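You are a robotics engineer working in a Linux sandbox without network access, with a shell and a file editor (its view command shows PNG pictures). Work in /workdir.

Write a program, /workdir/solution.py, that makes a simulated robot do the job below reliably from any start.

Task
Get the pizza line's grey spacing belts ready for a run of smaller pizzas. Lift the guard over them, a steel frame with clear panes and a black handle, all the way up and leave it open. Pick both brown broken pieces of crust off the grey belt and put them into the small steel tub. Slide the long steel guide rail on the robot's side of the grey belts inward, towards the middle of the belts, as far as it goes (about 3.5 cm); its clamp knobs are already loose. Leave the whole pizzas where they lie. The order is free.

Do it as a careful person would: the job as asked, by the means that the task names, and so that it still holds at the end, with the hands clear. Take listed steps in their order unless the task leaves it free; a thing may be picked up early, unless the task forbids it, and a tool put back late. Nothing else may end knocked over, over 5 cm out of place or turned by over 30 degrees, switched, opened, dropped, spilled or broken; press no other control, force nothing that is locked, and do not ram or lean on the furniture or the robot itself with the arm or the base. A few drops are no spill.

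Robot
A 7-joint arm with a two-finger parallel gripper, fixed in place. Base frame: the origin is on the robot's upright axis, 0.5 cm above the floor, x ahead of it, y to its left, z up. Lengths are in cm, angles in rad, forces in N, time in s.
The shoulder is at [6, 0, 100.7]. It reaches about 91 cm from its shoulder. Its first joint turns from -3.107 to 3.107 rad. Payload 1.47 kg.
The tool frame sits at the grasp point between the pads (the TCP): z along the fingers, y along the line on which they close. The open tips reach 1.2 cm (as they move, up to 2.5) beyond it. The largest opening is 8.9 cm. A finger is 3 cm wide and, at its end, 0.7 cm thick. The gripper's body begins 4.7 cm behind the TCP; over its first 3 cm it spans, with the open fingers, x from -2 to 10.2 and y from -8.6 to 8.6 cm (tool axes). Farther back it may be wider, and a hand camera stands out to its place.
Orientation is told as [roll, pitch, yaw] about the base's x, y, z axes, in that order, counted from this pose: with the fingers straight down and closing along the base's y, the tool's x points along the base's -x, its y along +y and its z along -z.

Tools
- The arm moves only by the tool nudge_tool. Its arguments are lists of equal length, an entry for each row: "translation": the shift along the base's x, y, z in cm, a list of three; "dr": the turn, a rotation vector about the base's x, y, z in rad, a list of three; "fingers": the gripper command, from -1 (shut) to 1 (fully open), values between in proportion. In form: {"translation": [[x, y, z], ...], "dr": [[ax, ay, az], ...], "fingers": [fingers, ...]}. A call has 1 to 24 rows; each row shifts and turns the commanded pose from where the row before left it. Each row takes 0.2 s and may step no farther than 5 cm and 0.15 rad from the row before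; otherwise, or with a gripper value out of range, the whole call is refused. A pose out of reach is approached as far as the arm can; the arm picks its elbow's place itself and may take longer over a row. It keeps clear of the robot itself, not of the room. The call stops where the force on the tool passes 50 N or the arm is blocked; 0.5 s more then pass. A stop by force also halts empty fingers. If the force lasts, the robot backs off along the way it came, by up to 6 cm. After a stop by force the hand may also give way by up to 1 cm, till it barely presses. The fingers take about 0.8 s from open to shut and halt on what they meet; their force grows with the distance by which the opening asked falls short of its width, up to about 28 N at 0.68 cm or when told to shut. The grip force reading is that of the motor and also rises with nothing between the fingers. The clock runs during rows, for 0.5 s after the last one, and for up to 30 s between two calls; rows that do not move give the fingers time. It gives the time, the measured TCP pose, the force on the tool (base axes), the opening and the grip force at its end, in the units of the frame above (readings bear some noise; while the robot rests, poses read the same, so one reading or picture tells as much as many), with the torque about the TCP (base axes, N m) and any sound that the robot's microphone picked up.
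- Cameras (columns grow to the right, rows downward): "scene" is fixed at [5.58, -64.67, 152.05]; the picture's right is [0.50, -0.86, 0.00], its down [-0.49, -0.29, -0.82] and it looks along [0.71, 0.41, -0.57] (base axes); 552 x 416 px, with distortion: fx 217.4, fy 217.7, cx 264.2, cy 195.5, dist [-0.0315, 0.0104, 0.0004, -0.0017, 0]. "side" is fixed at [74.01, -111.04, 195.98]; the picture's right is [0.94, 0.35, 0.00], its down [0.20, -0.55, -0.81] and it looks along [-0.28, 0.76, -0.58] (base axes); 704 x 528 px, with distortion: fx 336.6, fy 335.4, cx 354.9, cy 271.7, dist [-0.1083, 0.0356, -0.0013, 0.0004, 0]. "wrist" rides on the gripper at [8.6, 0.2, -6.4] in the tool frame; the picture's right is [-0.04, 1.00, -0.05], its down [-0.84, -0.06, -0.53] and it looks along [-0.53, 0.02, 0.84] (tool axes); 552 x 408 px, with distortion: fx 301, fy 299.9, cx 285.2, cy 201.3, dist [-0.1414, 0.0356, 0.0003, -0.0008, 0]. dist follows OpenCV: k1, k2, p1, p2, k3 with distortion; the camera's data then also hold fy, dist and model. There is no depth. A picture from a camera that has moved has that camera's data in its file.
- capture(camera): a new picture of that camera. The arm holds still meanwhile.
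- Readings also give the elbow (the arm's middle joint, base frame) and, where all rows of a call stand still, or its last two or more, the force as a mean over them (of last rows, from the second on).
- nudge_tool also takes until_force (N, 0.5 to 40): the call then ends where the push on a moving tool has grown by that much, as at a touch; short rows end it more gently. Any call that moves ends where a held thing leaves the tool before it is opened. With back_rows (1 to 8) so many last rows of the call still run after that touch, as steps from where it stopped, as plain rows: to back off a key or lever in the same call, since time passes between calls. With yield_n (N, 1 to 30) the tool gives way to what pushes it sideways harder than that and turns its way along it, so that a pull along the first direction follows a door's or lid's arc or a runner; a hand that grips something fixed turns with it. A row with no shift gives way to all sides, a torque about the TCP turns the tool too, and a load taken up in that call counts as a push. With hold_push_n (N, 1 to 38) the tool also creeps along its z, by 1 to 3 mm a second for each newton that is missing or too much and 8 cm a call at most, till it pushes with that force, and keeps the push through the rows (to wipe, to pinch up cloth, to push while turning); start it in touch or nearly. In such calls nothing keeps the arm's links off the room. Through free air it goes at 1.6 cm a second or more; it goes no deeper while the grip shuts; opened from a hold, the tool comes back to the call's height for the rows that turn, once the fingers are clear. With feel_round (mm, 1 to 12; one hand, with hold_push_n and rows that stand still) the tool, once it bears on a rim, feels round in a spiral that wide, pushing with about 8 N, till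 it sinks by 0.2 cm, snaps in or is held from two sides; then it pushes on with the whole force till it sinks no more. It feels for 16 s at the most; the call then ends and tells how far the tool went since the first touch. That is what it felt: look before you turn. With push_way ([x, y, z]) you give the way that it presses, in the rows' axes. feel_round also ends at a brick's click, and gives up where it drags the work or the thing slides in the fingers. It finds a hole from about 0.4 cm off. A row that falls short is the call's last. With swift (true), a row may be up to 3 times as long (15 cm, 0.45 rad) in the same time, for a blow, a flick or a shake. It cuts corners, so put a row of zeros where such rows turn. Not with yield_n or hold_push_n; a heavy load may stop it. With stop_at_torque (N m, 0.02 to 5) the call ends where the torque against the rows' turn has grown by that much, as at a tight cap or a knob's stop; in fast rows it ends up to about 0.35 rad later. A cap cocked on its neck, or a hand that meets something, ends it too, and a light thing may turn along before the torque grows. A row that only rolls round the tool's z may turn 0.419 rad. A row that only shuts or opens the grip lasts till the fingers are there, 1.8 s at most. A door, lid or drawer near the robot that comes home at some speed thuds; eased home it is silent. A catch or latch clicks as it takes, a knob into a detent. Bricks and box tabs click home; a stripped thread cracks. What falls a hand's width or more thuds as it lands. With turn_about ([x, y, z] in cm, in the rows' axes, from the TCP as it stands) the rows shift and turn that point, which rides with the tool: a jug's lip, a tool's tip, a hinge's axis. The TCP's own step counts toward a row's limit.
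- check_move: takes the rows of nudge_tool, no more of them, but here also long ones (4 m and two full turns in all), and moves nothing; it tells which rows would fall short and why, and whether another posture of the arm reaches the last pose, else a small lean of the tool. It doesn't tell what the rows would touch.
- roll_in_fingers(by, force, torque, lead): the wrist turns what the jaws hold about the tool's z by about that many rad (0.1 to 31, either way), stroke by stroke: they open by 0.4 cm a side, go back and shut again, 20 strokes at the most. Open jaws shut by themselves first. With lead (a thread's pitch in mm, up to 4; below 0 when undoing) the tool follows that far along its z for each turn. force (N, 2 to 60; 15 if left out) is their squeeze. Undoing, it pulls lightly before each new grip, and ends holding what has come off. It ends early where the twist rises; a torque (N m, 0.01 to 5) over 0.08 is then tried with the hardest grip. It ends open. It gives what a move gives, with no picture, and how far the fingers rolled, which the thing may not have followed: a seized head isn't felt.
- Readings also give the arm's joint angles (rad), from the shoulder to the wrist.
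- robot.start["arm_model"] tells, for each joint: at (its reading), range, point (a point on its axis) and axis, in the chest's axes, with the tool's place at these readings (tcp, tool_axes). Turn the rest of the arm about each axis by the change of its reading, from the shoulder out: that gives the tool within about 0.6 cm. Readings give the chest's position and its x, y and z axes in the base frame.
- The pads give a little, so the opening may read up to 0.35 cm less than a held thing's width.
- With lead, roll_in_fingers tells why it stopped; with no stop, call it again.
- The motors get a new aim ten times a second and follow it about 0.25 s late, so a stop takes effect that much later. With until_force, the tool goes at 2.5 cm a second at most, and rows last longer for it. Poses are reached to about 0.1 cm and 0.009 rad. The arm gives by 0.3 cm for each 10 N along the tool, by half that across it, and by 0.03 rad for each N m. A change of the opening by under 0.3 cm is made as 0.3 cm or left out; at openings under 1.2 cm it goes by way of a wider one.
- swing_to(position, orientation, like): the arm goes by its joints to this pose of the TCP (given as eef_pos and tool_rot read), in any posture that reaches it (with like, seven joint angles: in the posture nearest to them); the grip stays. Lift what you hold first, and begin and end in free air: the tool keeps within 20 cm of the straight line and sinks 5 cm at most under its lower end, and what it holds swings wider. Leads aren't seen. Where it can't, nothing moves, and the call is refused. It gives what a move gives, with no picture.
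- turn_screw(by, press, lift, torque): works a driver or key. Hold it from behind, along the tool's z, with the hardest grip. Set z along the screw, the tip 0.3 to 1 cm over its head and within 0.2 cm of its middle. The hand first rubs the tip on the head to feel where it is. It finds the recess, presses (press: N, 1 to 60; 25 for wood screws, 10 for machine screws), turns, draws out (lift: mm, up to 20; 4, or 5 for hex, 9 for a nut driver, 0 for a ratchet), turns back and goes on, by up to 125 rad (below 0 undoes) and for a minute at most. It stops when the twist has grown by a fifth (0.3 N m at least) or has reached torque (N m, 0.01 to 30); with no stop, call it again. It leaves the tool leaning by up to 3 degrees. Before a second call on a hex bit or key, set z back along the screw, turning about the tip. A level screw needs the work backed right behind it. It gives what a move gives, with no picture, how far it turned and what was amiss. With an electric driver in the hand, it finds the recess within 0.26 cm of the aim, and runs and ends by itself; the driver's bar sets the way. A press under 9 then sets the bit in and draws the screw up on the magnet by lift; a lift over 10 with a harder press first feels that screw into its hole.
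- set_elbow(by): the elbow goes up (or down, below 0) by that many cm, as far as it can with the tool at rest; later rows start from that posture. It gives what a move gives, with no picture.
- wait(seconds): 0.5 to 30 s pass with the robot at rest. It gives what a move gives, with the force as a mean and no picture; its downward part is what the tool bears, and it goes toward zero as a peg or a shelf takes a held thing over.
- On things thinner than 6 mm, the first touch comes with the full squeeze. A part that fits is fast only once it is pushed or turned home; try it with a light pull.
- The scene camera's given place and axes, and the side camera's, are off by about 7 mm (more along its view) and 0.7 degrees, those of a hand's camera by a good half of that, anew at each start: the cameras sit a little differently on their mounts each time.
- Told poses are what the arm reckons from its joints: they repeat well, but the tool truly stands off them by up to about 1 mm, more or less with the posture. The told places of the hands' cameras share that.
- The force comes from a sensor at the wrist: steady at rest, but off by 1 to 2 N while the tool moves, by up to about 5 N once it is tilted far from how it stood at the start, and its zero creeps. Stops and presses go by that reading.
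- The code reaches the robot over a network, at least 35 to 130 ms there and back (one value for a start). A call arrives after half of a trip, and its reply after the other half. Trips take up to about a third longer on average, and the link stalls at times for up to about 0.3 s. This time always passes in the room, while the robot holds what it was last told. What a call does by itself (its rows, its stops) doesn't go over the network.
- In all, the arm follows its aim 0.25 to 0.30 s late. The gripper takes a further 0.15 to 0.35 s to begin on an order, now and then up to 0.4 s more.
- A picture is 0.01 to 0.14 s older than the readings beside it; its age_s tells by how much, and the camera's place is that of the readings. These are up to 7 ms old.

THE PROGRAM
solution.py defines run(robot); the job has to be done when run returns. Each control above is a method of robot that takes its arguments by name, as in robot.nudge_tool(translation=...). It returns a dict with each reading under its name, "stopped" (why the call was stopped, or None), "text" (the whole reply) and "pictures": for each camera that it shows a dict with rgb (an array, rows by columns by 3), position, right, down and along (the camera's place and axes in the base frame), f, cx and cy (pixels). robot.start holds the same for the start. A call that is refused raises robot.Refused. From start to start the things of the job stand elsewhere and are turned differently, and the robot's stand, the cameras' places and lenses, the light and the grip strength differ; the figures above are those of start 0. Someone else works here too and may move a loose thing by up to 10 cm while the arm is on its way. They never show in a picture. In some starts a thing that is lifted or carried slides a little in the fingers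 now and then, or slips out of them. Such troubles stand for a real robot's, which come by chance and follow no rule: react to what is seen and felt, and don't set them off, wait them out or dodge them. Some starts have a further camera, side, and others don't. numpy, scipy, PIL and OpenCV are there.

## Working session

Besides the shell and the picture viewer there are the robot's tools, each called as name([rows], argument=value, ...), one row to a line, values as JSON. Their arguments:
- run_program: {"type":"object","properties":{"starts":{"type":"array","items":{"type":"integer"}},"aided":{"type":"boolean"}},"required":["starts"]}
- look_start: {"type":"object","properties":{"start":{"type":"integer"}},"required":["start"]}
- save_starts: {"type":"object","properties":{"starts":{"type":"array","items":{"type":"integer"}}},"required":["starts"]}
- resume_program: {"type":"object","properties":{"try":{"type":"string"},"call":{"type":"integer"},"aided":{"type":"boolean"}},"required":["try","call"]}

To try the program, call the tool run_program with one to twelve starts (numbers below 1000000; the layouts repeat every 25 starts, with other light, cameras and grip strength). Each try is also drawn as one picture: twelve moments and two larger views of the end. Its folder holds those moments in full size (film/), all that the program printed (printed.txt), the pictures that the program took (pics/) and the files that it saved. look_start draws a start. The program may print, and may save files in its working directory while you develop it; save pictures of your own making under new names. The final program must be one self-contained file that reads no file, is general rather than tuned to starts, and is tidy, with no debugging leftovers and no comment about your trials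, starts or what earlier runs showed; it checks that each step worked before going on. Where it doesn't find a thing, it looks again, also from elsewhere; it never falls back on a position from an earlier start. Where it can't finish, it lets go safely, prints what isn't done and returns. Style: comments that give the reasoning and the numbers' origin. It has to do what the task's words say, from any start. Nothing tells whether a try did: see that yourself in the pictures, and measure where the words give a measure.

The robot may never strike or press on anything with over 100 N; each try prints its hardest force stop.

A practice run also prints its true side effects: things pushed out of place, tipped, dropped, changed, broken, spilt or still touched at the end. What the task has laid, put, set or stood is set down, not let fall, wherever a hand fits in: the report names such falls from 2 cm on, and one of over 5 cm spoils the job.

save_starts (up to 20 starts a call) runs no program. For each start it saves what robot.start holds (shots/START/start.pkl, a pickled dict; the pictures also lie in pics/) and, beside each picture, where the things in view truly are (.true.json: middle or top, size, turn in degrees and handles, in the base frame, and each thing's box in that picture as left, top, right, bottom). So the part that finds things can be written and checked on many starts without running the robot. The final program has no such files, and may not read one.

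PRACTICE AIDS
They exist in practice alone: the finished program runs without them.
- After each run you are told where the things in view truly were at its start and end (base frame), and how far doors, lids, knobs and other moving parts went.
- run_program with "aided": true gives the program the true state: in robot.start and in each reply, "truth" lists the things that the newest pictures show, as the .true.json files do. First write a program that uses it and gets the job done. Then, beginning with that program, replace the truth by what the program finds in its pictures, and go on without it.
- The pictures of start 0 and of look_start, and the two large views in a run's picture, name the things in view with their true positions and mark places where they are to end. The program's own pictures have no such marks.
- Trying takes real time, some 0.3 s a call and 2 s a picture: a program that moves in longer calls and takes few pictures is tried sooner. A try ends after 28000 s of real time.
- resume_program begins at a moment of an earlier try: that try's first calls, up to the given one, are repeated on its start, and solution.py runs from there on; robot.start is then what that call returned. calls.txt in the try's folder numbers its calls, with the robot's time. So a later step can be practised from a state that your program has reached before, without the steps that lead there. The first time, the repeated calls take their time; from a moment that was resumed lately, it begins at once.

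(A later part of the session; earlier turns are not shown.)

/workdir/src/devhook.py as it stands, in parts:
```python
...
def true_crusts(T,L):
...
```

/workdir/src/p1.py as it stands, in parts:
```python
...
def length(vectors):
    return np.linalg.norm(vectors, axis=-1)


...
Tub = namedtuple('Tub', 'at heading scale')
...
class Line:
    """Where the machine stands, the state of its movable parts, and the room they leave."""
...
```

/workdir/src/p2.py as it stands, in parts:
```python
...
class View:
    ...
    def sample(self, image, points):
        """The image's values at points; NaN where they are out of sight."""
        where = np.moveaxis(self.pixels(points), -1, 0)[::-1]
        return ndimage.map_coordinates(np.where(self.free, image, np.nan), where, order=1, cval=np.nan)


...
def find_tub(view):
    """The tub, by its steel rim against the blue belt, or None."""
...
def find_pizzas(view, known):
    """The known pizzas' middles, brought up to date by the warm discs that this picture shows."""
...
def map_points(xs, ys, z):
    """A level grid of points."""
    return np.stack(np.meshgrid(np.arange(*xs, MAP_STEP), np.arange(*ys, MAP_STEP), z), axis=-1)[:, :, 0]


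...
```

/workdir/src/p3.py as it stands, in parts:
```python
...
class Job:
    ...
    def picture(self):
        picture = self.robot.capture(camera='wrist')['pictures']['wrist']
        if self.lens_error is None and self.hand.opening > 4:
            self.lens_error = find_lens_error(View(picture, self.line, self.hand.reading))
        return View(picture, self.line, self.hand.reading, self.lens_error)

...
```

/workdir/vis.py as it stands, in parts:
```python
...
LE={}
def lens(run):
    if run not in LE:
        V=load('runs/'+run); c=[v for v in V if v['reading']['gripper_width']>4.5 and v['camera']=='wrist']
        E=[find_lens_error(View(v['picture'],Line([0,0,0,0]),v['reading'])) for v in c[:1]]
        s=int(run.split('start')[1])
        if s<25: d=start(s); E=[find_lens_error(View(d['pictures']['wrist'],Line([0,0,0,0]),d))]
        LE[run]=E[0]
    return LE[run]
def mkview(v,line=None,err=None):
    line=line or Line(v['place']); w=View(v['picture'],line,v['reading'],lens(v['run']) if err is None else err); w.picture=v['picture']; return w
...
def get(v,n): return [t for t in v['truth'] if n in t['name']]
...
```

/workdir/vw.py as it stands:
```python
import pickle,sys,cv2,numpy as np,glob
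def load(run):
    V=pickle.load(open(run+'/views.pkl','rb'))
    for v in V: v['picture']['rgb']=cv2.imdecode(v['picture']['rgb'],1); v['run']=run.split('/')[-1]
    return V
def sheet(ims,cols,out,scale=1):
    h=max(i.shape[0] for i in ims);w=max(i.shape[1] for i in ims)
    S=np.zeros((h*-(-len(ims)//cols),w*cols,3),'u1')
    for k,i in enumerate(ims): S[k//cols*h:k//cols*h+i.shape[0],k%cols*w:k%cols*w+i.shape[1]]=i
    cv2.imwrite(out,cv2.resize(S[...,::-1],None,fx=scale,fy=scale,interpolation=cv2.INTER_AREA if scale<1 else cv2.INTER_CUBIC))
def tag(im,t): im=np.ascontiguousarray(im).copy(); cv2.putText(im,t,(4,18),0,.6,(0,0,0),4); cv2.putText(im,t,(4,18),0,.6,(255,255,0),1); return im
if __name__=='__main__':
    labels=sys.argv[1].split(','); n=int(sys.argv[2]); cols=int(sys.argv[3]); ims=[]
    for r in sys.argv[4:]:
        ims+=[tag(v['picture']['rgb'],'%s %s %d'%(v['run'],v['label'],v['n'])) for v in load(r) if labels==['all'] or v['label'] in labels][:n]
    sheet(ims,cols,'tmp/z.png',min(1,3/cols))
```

View /workdir/tmp/z.png

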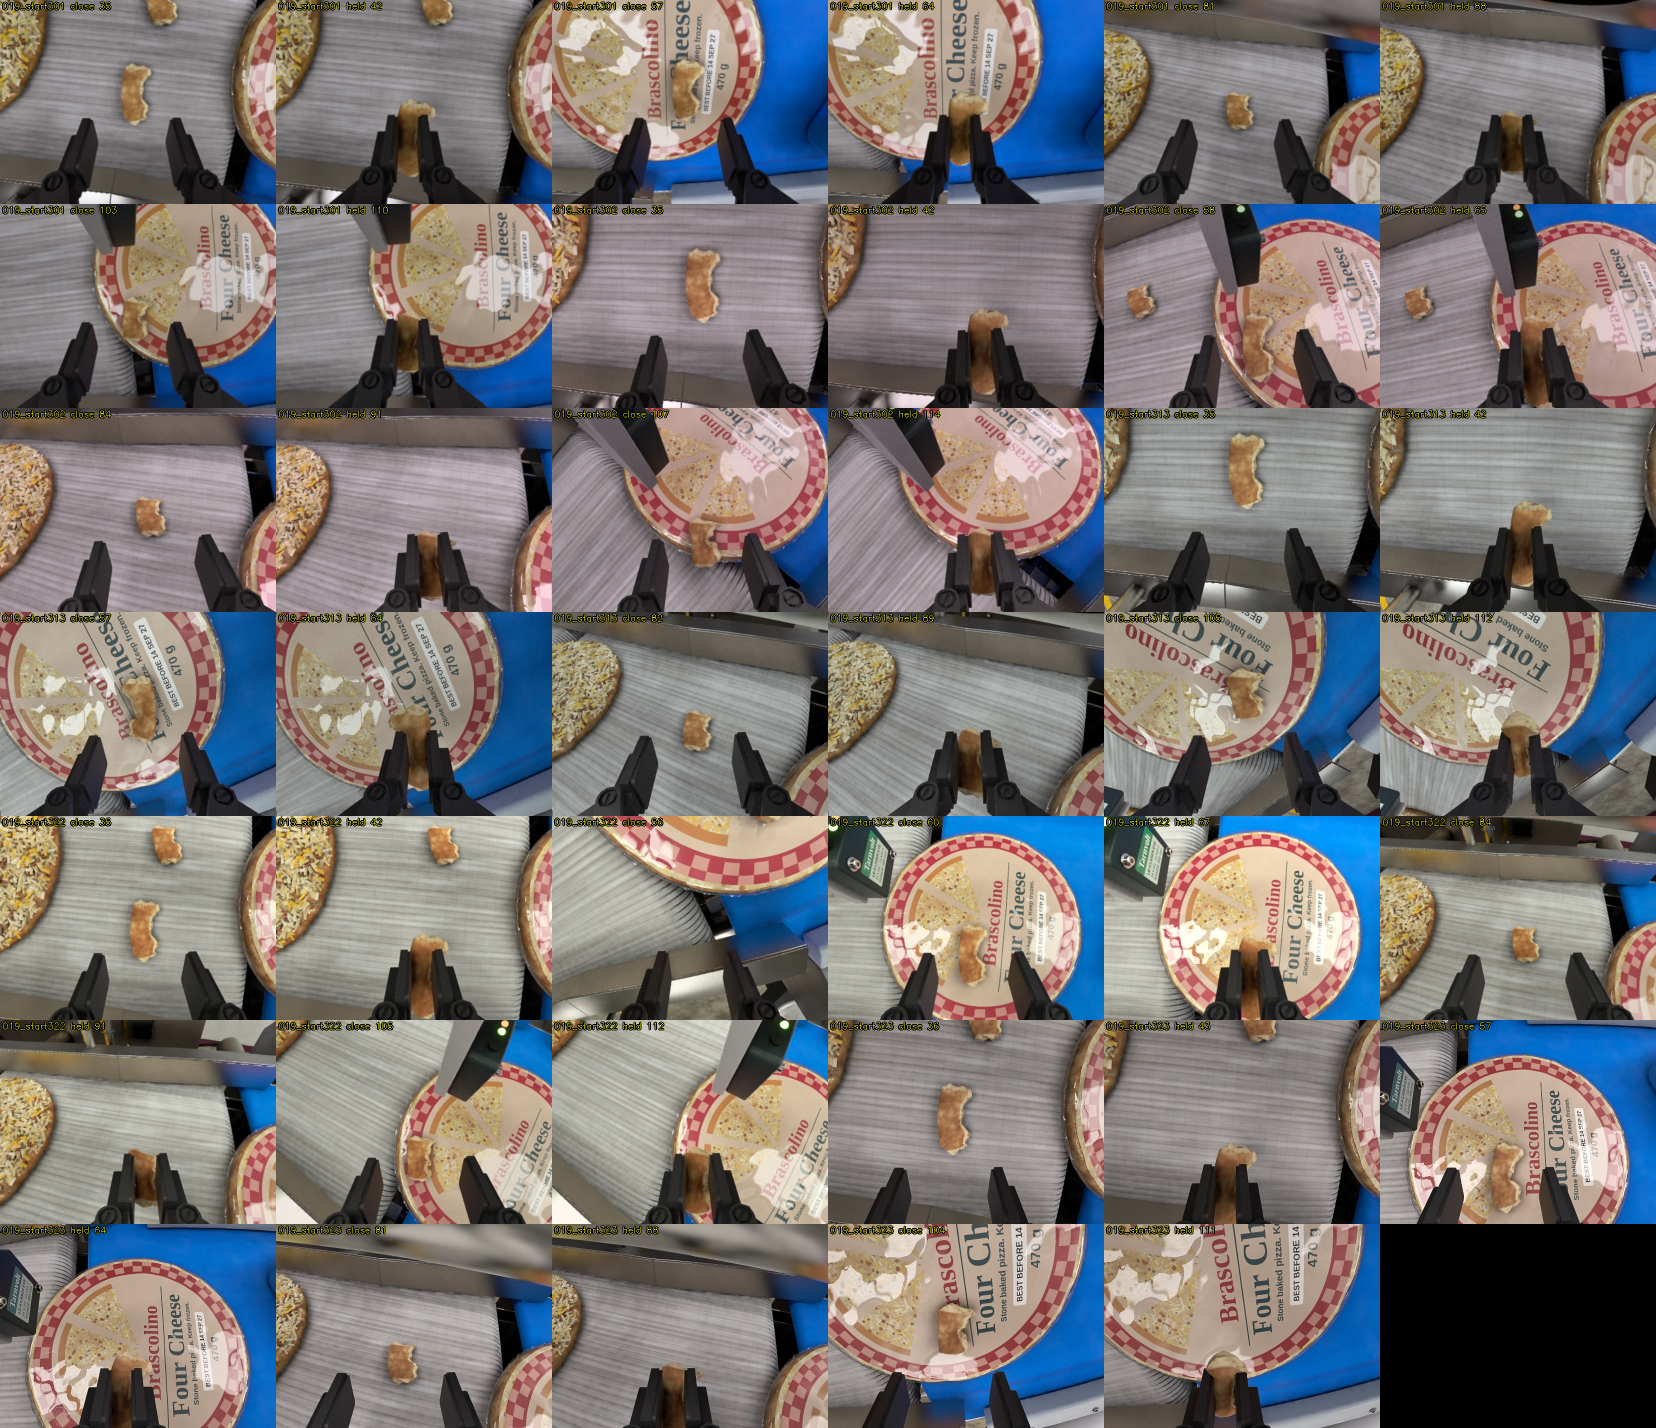

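```bash
cd /workdir && cat > data.py <<'E'
# crust views with the line state that the program had, and the true crusts in the program's frame
from vis import *
import os,copy
def samples(runs,labels=('crusts','close')):
    for run in runs:
        V=load(run); cache='tmp/c_%s.pkl'%run.split('/')[-1]
        if not os.path.exists(cache):
            line=Line(V[-1]['used']); S=[]
            for v in V:
                w=mkview(v,line)
                if v['label'] in('survey','tubcheck'): line.tub=find_tub(w) or line.tub
                if v['label'] in('survey','crusts'): line.pizzas=find_pizzas(w,line.pizzas)
                S.append((tuple(line.tub) if line.tub else None,list(line.pizzas)))
            pickle.dump((S,lens(V[0]['run'])),open(cache,'wb'))
        S,LE[V[0]['run']]=pickle.load(open(cache,'rb'))
        for v,(t,p) in zip(V,S):
            if v['label'] in labels:
                line=Line(V[-1]['used']); line.guard=(52,52); line.tub=t and Tub(*t); line.pizzas=p
                T=[c for c,t in zip(true_crusts(v['truth'],line),get(v,'crust')) if length((c.at-line.tub.at)[:2])>9 and t['centre'][2]>80]
                yield v,mkview(v,line),T
E
cat > t27.py <<'E'
from data import *
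ims=[]
for v,w,T in samples(sorted(glob.glob('runs/019*'))[:5]+['runs/017_start0']):
    pz=min(w.line.pizzas,key=lambda p:p[1])
    if not any(length((c.at-pz)[:2])<16 for c in T) or (v['label']=='close')!=(len(ims)//3%2==1): continue
    P=pz+map_points((-16,8),(-12,17),2.5)
    rgb=np.dstack([np.nan_to_num(w.sample(w.picture['rgb'][...,k].astype('f4'),P)) for k in range(3)]).astype('u1')
    cm=lambda a,lo,hi:cv2.applyColorMap(np.uint8(np.clip((np.nan_to_num(a)-lo)/(hi-lo),0,1)*255),cv2.COLORMAP_TURBO)[...,::-1]
    W,R=w.sample(w.warmth,P),w.sample(w.redness,P)
    ims+=[rgb,cm(W,0,.5),cm(W-R,0,.35)]
sheet(ims,9,'tmp/z.png',1.1)
E
OMP_NUM_THREADS=1 python3 t27.py
```

```text
(no output)
```

View /workdir/tmp/z.png

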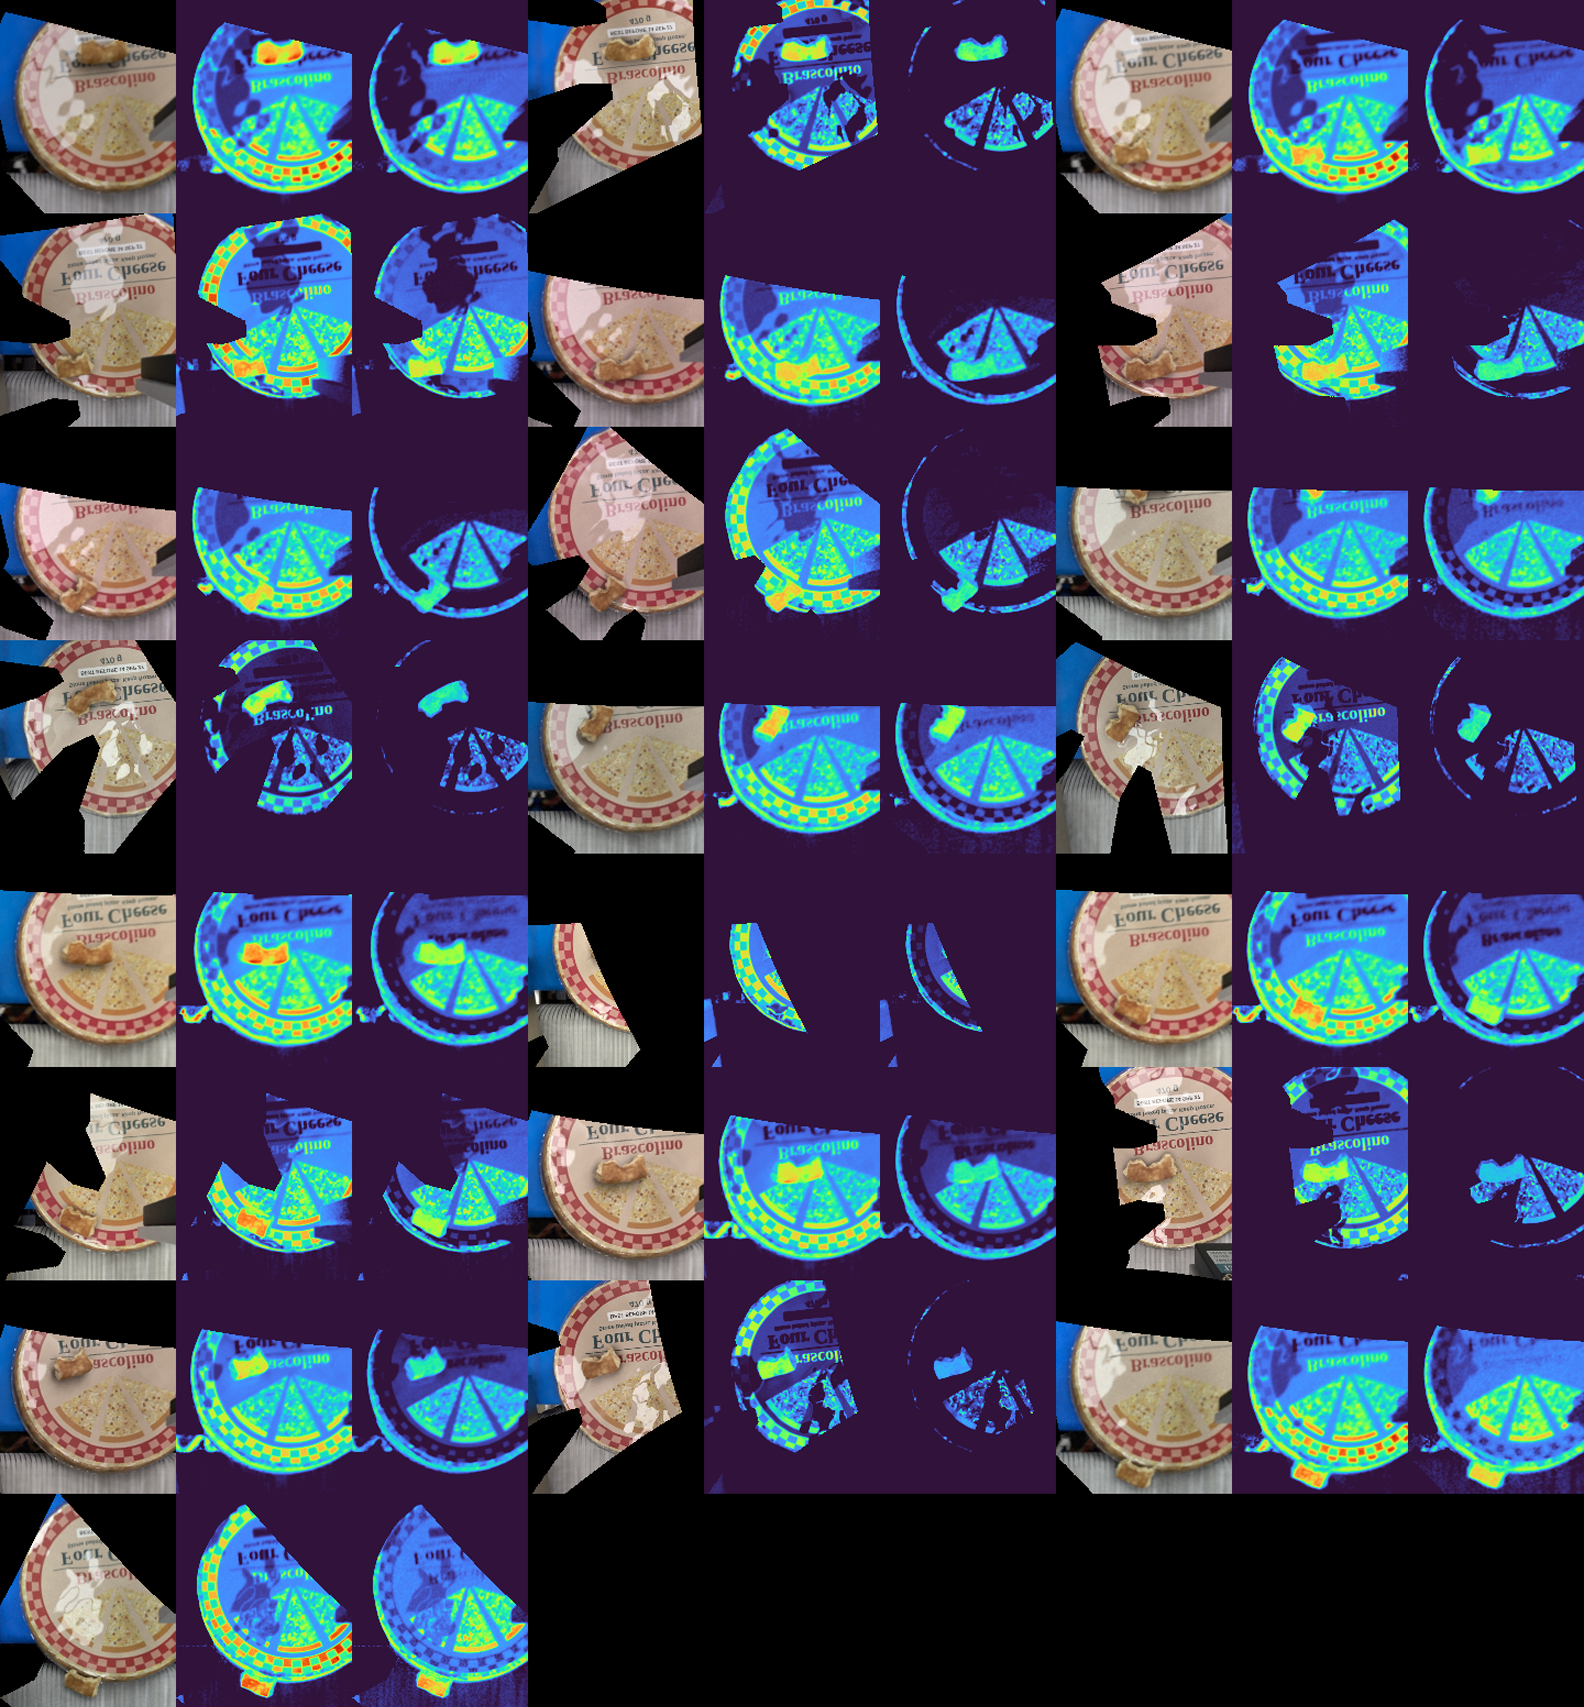

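```bash
cd /workdir && cat > t28.py <<'E'
from data import *
def col(w,P): 
    im=cv2.GaussianBlur(w.picture['rgb'].astype('f4'),(0,0),.8); c=np.stack([w.sample(im[...,k],P) for k in range(3)],-1).reshape(-1,3); return c[~np.isnan(c[:,0])]
f=lambda c: np.c_[(c[:,0]-c[:,2])/(c[:,0]+c[:,2]+30),(c[:,0]-c[:,1])/(c[:,0]+c[:,1]+30),c[:,1]/100]
m=lambda c:np.median(f(c),axis=0) if len(c)>30 else np.full(3,np.nan)
for run in sorted(glob.glob('runs/019*'))[:5]+['runs/017_start0']:
    print(run)
    for v,w,T in samples([run]):
        pz=min(w.line.pizzas,key=lambda p:p[1])
        belt=m(col(w,map_points((5,30),(-22,-2),0))); sl=m(col(w,pz+map_points((-4,0),(3,8),2.1)))
        cr=m(col(w,T[0].at+map_points((-.8,.8),(-.8,.8),1))) if T else 0
        if v['label']=='crusts' or T and T[0].at[2]: print('  %-6s'%v['label'],'belt',belt,'slice',sl,'crust',cr,T and T[0].at[2])
E
OMP_NUM_THREADS=1 python3 t28.py
```

```text
runs/019_start301
  crusts belt [0.   0.01 1.47] slice [0.16 0.05 1.61] crust [0.33 0.13 1.25] 0.0
  crusts belt [0.   0.01 1.35] slice [0.16 0.05 1.46] crust [0.27 0.11 1.13] 2.1
  close  belt [0.   0.01 1.43] slice [0.15 0.05 1.59] crust [0.33 0.13 1.12] 2.1
  crusts belt [0.   0.01 1.46] slice [0.16 0.05 1.58] crust [0.34 0.13 1.15] 0.0
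  crusts belt [0.   0.01 1.52] slice [0.16 0.05 1.63] crust [0.34 0.14 1.19] 2.1
  close  belt [0.   0.01 1.34] slice [0.16 0.05 1.48] crust [0.35 0.14 0.99] 2.1
  crusts belt [0.   0.01 1.41] slice [0.16 0.05 1.53] crust 0 []
runs/019_start302
  crusts belt [0.02 0.03 1.48] slice [0.16 0.08 1.69] crust [0.32 0.16 1.23] 0.0
  crusts belt [0.02 0.03 1.36] slice [0.16 0.09 1.49] crust [0.31 0.16 1.1 ] 2.1
  close  belt [0.02 0.03 1.38] slice [0.16 0.08 1.51] crust [0.32 0.17 1.06] 2.1
  crusts belt [0.02 0.03 1.41] slice [0.16 0.08 1.59] crust [0.33 0.17 1.06] 0.0
  crusts belt [0.02 0.03 1.44] slice [0.16 0.08 1.62] crust [0.32 0.17 1.07] 2.1
  close  belt [0.02 0.03 1.36] slice [0.16 0.08 1.58] crust [0.32 0.18 0.89] 2.1
  crusts belt [0.02 0.03 1.37] slice [0.16 0.08 1.54] crust 0 []
runs/019_start313
  crusts belt [-0.   -0.01  1.48] slice [0.13 0.03 1.56] crust [0.32 0.13 1.19] 0.0
  crusts belt [-0.   -0.01  1.58] slice [0.13 0.03 1.65] crust [nan nan nan] 2.1
  close  belt [-0.   -0.01  1.59] slice [0.09 0.03 1.71] crust [0.34 0.14 0.99] 2.1
  crusts belt [-0.   -0.01  1.49] slice [0.13 0.03 1.54] crust [0.32 0.13 1.13] 0.0
  crusts belt [-0.   -0.01  1.5 ] slice [0.13 0.03 1.55] crust [0.32 0.14 0.95] 2.1
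  close  belt [-0.   -0.01  1.56] slice [0.1  0.03 1.74] crust [0.33 0.15 1.02] 2.1
  crusts belt [-0.   -0.01  1.62] slice [0.13 0.03 1.68] crust 0 []
runs/019_start322
  crusts belt [0.03 0.   1.79] slice [0.19 0.06 1.84] crust [0.38 0.16 1.36] 0.0
  crusts belt [0.03 0.   1.7 ] slice [0.2  0.06 1.67] crust [0.19 0.11 1.38] 2.1
  close  belt [0.03 0.   1.77] slice [nan nan nan] crust [nan nan nan] 2.1
  close  belt [ 0.03 -0.    1.63] slice [0.12 0.04 1.98] crust [0.38 0.17 1.2 ] 2.1
  crusts belt [0.03 0.   1.82] slice [0.19 0.06 1.85] crust [0.38 0.17 1.3 ] 0.0
  crusts belt [0.03 0.   1.71] slice [0.19 0.06 1.73] crust [0.38 0.16 1.22] 2.1
  close  belt [0.03 0.   1.66] slice [0.18 0.05 1.71] crust [0.39 0.18 1.09] 2.1
  crusts belt [0.03 0.   1.88] slice [0.19 0.06 1.92] crust 0 []
runs/019_start323
  crusts belt [0.03 0.02 1.68] slice [0.16 0.06 1.86] crust [0.31 0.15 1.34] 0.0
  crusts belt [0.03 0.02 1.59] slice [0.17 0.06 1.6 ] crust [0.28 0.14 1.32] 2.1
  close  belt [0.02 0.01 1.28] slice [0.13 0.05 1.75] crust [0.31 0.15 1.19] 2.1
  crusts belt [0.03 0.02 1.54] slice [0.16 0.06 1.68] crust [0.31 0.15 1.15] 0.0
  crusts belt [0.02 0.02 1.45] slice [0.16 0.06 1.58] crust [0.3  0.14 1.17] 2.1
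  close  belt [0.03 0.02 1.49] slice [0.11 0.05 1.72] crust [0.32 0.16 1.02] 2.1
  crusts belt [0.02 0.02 1.57] slice [0.16 0.06 1.71] crust 0 []
runs/017_start0
  crusts belt [-0.01 -0.01  1.35] slice [0.15 0.03 1.46] crust [0.3  0.1  1.08] 0.0
  crusts belt [-0.01 -0.01  1.51] slice [0.15 0.03 1.61] crust [0.34 0.12 1.09] 0.0
  crusts belt [-0.01 -0.01  1.51] slice [0.15 0.03 1.6 ] crust [0.35 0.13 0.99] 0.0
  crusts belt [-0.01 -0.01  1.37] slice [0.15 0.03 1.46] crust 0 []
```

```bash
cd /workdir && cat > t29.py <<'E'
from data import *
from t28 import col,f,m
E
sed -i 's/^for run in sorted(glob.glob(.runs\/019/for run in [] if __name__!="__main__" else sorted(glob.glob('"'"'runs\/019/' t28.py; cat >> t29.py <<'E'
def cast(p):
    c=cv2.GaussianBlur(p['rgb'].astype('f4'),(0,0),.8).reshape(-1,3); F=f(c); return np.median(F[abs(F[:,0])<.15][:,:2],axis=0)
for run in RUNS:
    V=load(run)
    if 'used' not in V[0]: continue
    v,w,T=next(samples([run]))
    print(run[5:],'belt',m(col(w,map_points((5,30),(-22,-2),0)))[:2],'crust',m(col(w,T[0].at+map_points((-.8,.8),(-.8,.8),1)))[:2],'survey',*[cast(x['picture']) for x in V if x['label']=='survey'],'crusts',cast(v['picture']))
E
OMP_NUM_THREADS=1 python3 t29.py
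```

```text
013_start0 belt [-0.01 -0.01] crust [0.31 0.11] survey [-0.01 -0.01] [-0.   -0.01] crusts [ 0.   -0.01]
013_start18 belt [-0.02  0.01] crust [0.3  0.14] survey [-0.01  0.01] [-0.01  0.02] crusts [-0.01  0.02]
013_start19 belt [ 0.02 -0.  ] crust [0.37 0.12] survey [ 0.02 -0.  ] [ 0.02 -0.  ] crusts [0.02 0.  ]
014_start1 belt [0.01 0.02] crust [0.36 0.14] survey [0.01 0.02] [0.   0.02] crusts [0.02 0.02]
014_start2 belt [ 0.02 -0.03] crust [0.36 0.12] survey [ 0.02 -0.02] [ 0.01 -0.02] crusts [ 0.03 -0.02]
014_start3 belt [-0.01 -0.02] crust [0.3  0.12] survey [-0.01 -0.02] [-0.01 -0.02] crusts [-0.   -0.01]
014_start32 belt [0.   0.03] crust [0.35 0.16] survey [0.   0.03] [-0.    0.02] crusts [0.01 0.03]
014_start38 belt [ 0.02 -0.01] crust [0.35 0.1 ] survey [ 0.01 -0.01] [ 0.01 -0.01] crusts [ 0.02 -0.01]
014_start4 belt [0.04 0.01] crust [0.33 0.13] survey [0.04 0.01] [0.04 0.01] crusts [0.05 0.01]
014_start44 belt [-0.   -0.02] crust [0.28 0.1 ] survey [-0.   -0.02] [-0.01 -0.02] crusts [ 0.   -0.01]
014_start6 belt [-0.01  0.01] crust [0.32 0.15] survey [-0.01  0.02] [-0.01  0.01] crusts [-0.01  0.01]
017_start0 belt [-0.01 -0.01] crust [0.3 0.1] survey [-0.01 -0.01] [-0.   -0.01] crusts [ 0.   -0.01]
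017_start18 belt [-0.02  0.01] crust [0.3  0.14] survey [-0.02  0.01] [-0.01  0.02] crusts [-0.    0.02]
017_start38 belt [ 0.02 -0.01] crust [0.35 0.1 ] survey [ 0.01 -0.01] [ 0.02 -0.01] crusts [ 0.02 -0.  ]
017_start44 belt [-0.   -0.02] crust [0.28 0.1 ] survey [-0.01 -0.02] [-0.   -0.02] crusts [ 0.   -0.02]
018_start205 belt [-0.01 -0.02] crust [0.37 0.12] survey [-0.01 -0.02] [-0.01 -0.01] crusts [-0.01 -0.01]
018_start207 belt [-0.06 -0.03] crust [0.28 0.12] survey [-0.06 -0.02] [-0.06 -0.02] crusts [-0.05 -0.02]
018_start208 belt [-0.05 -0.03] crust [0.32 0.12] survey [-0.05 -0.03] [-0.05 -0.02] crusts [-0.04 -0.02]
018_start209 belt [-0.01 -0.01] crust [0.34 0.1 ] survey [-0.01 -0.01] [-0.01 -0.01] crusts [-0.   -0.01]
018_start210 belt [-0.05 -0.05] crust [0.3 0.1] survey [-0.05 -0.05] [-0.04 -0.05] crusts [-0.04 -0.04]
018_start211 belt [ 0.02 -0.01] crust [0.39 0.11] survey [ 0.01 -0.01] [ 0.02 -0.01] crusts [ 0.03 -0.01]
018_start214 belt [ 0.02 -0.01] crust [0.35 0.12] survey [ 0.01 -0.01] [ 0.02 -0.  ] crusts [ 0.02 -0.  ]
018_start215 belt [0.05 0.04] crust [0.41 0.17] survey [0.04 0.04] [0.05 0.04] crusts [0.05 0.04]
018_start216 belt [-0.01  0.  ] crust [0.29 0.13] survey [-0.01  0.01] [-0.    0.01] crusts [0.   0.01]
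018_start217 belt [-0. -0.] crust [0.35 0.13] survey [-0.01 -0.  ] [-0. -0.] crusts [0. 0.]
018_start220 belt [0.02 0.03] crust [0.34 0.16] survey [0.01 0.03] [0.02 0.03] crusts [0.03 0.04]
018_start221 belt [0.09 0.07] crust [0.42 0.2 ] survey [0.08 0.07] [0.09 0.07] crusts [0.09 0.07]
019_start301 belt [0.   0.01] crust [0.33 0.13] survey [0.   0.01] [0.01 0.01] crusts [0.01 0.02]
019_start302 belt [0.02 0.03] crust [0.32 0.16] survey [0.02 0.03] [0.02 0.04] crusts [0.02 0.04]
019_start313 belt [-0.   -0.01] crust [0.32 0.13] survey [-0. -0.] [ 0. -0.] crusts [ 0.01 -0.  ]
019_start322 belt [0.03 0.  ] crust [0.38 0.16] survey [0.03 0.  ] [0.03 0.  ] crusts [0.04 0.01]
019_start323 belt [0.03 0.02] crust [0.31 0.15] survey [0.02 0.02] [0.03 0.02] crusts [0.03 0.02]
019_start324 belt [0.01 0.03] crust [0.35 0.15] survey [0.01 0.03] [0.01 0.03] crusts [0.02 0.03]
```

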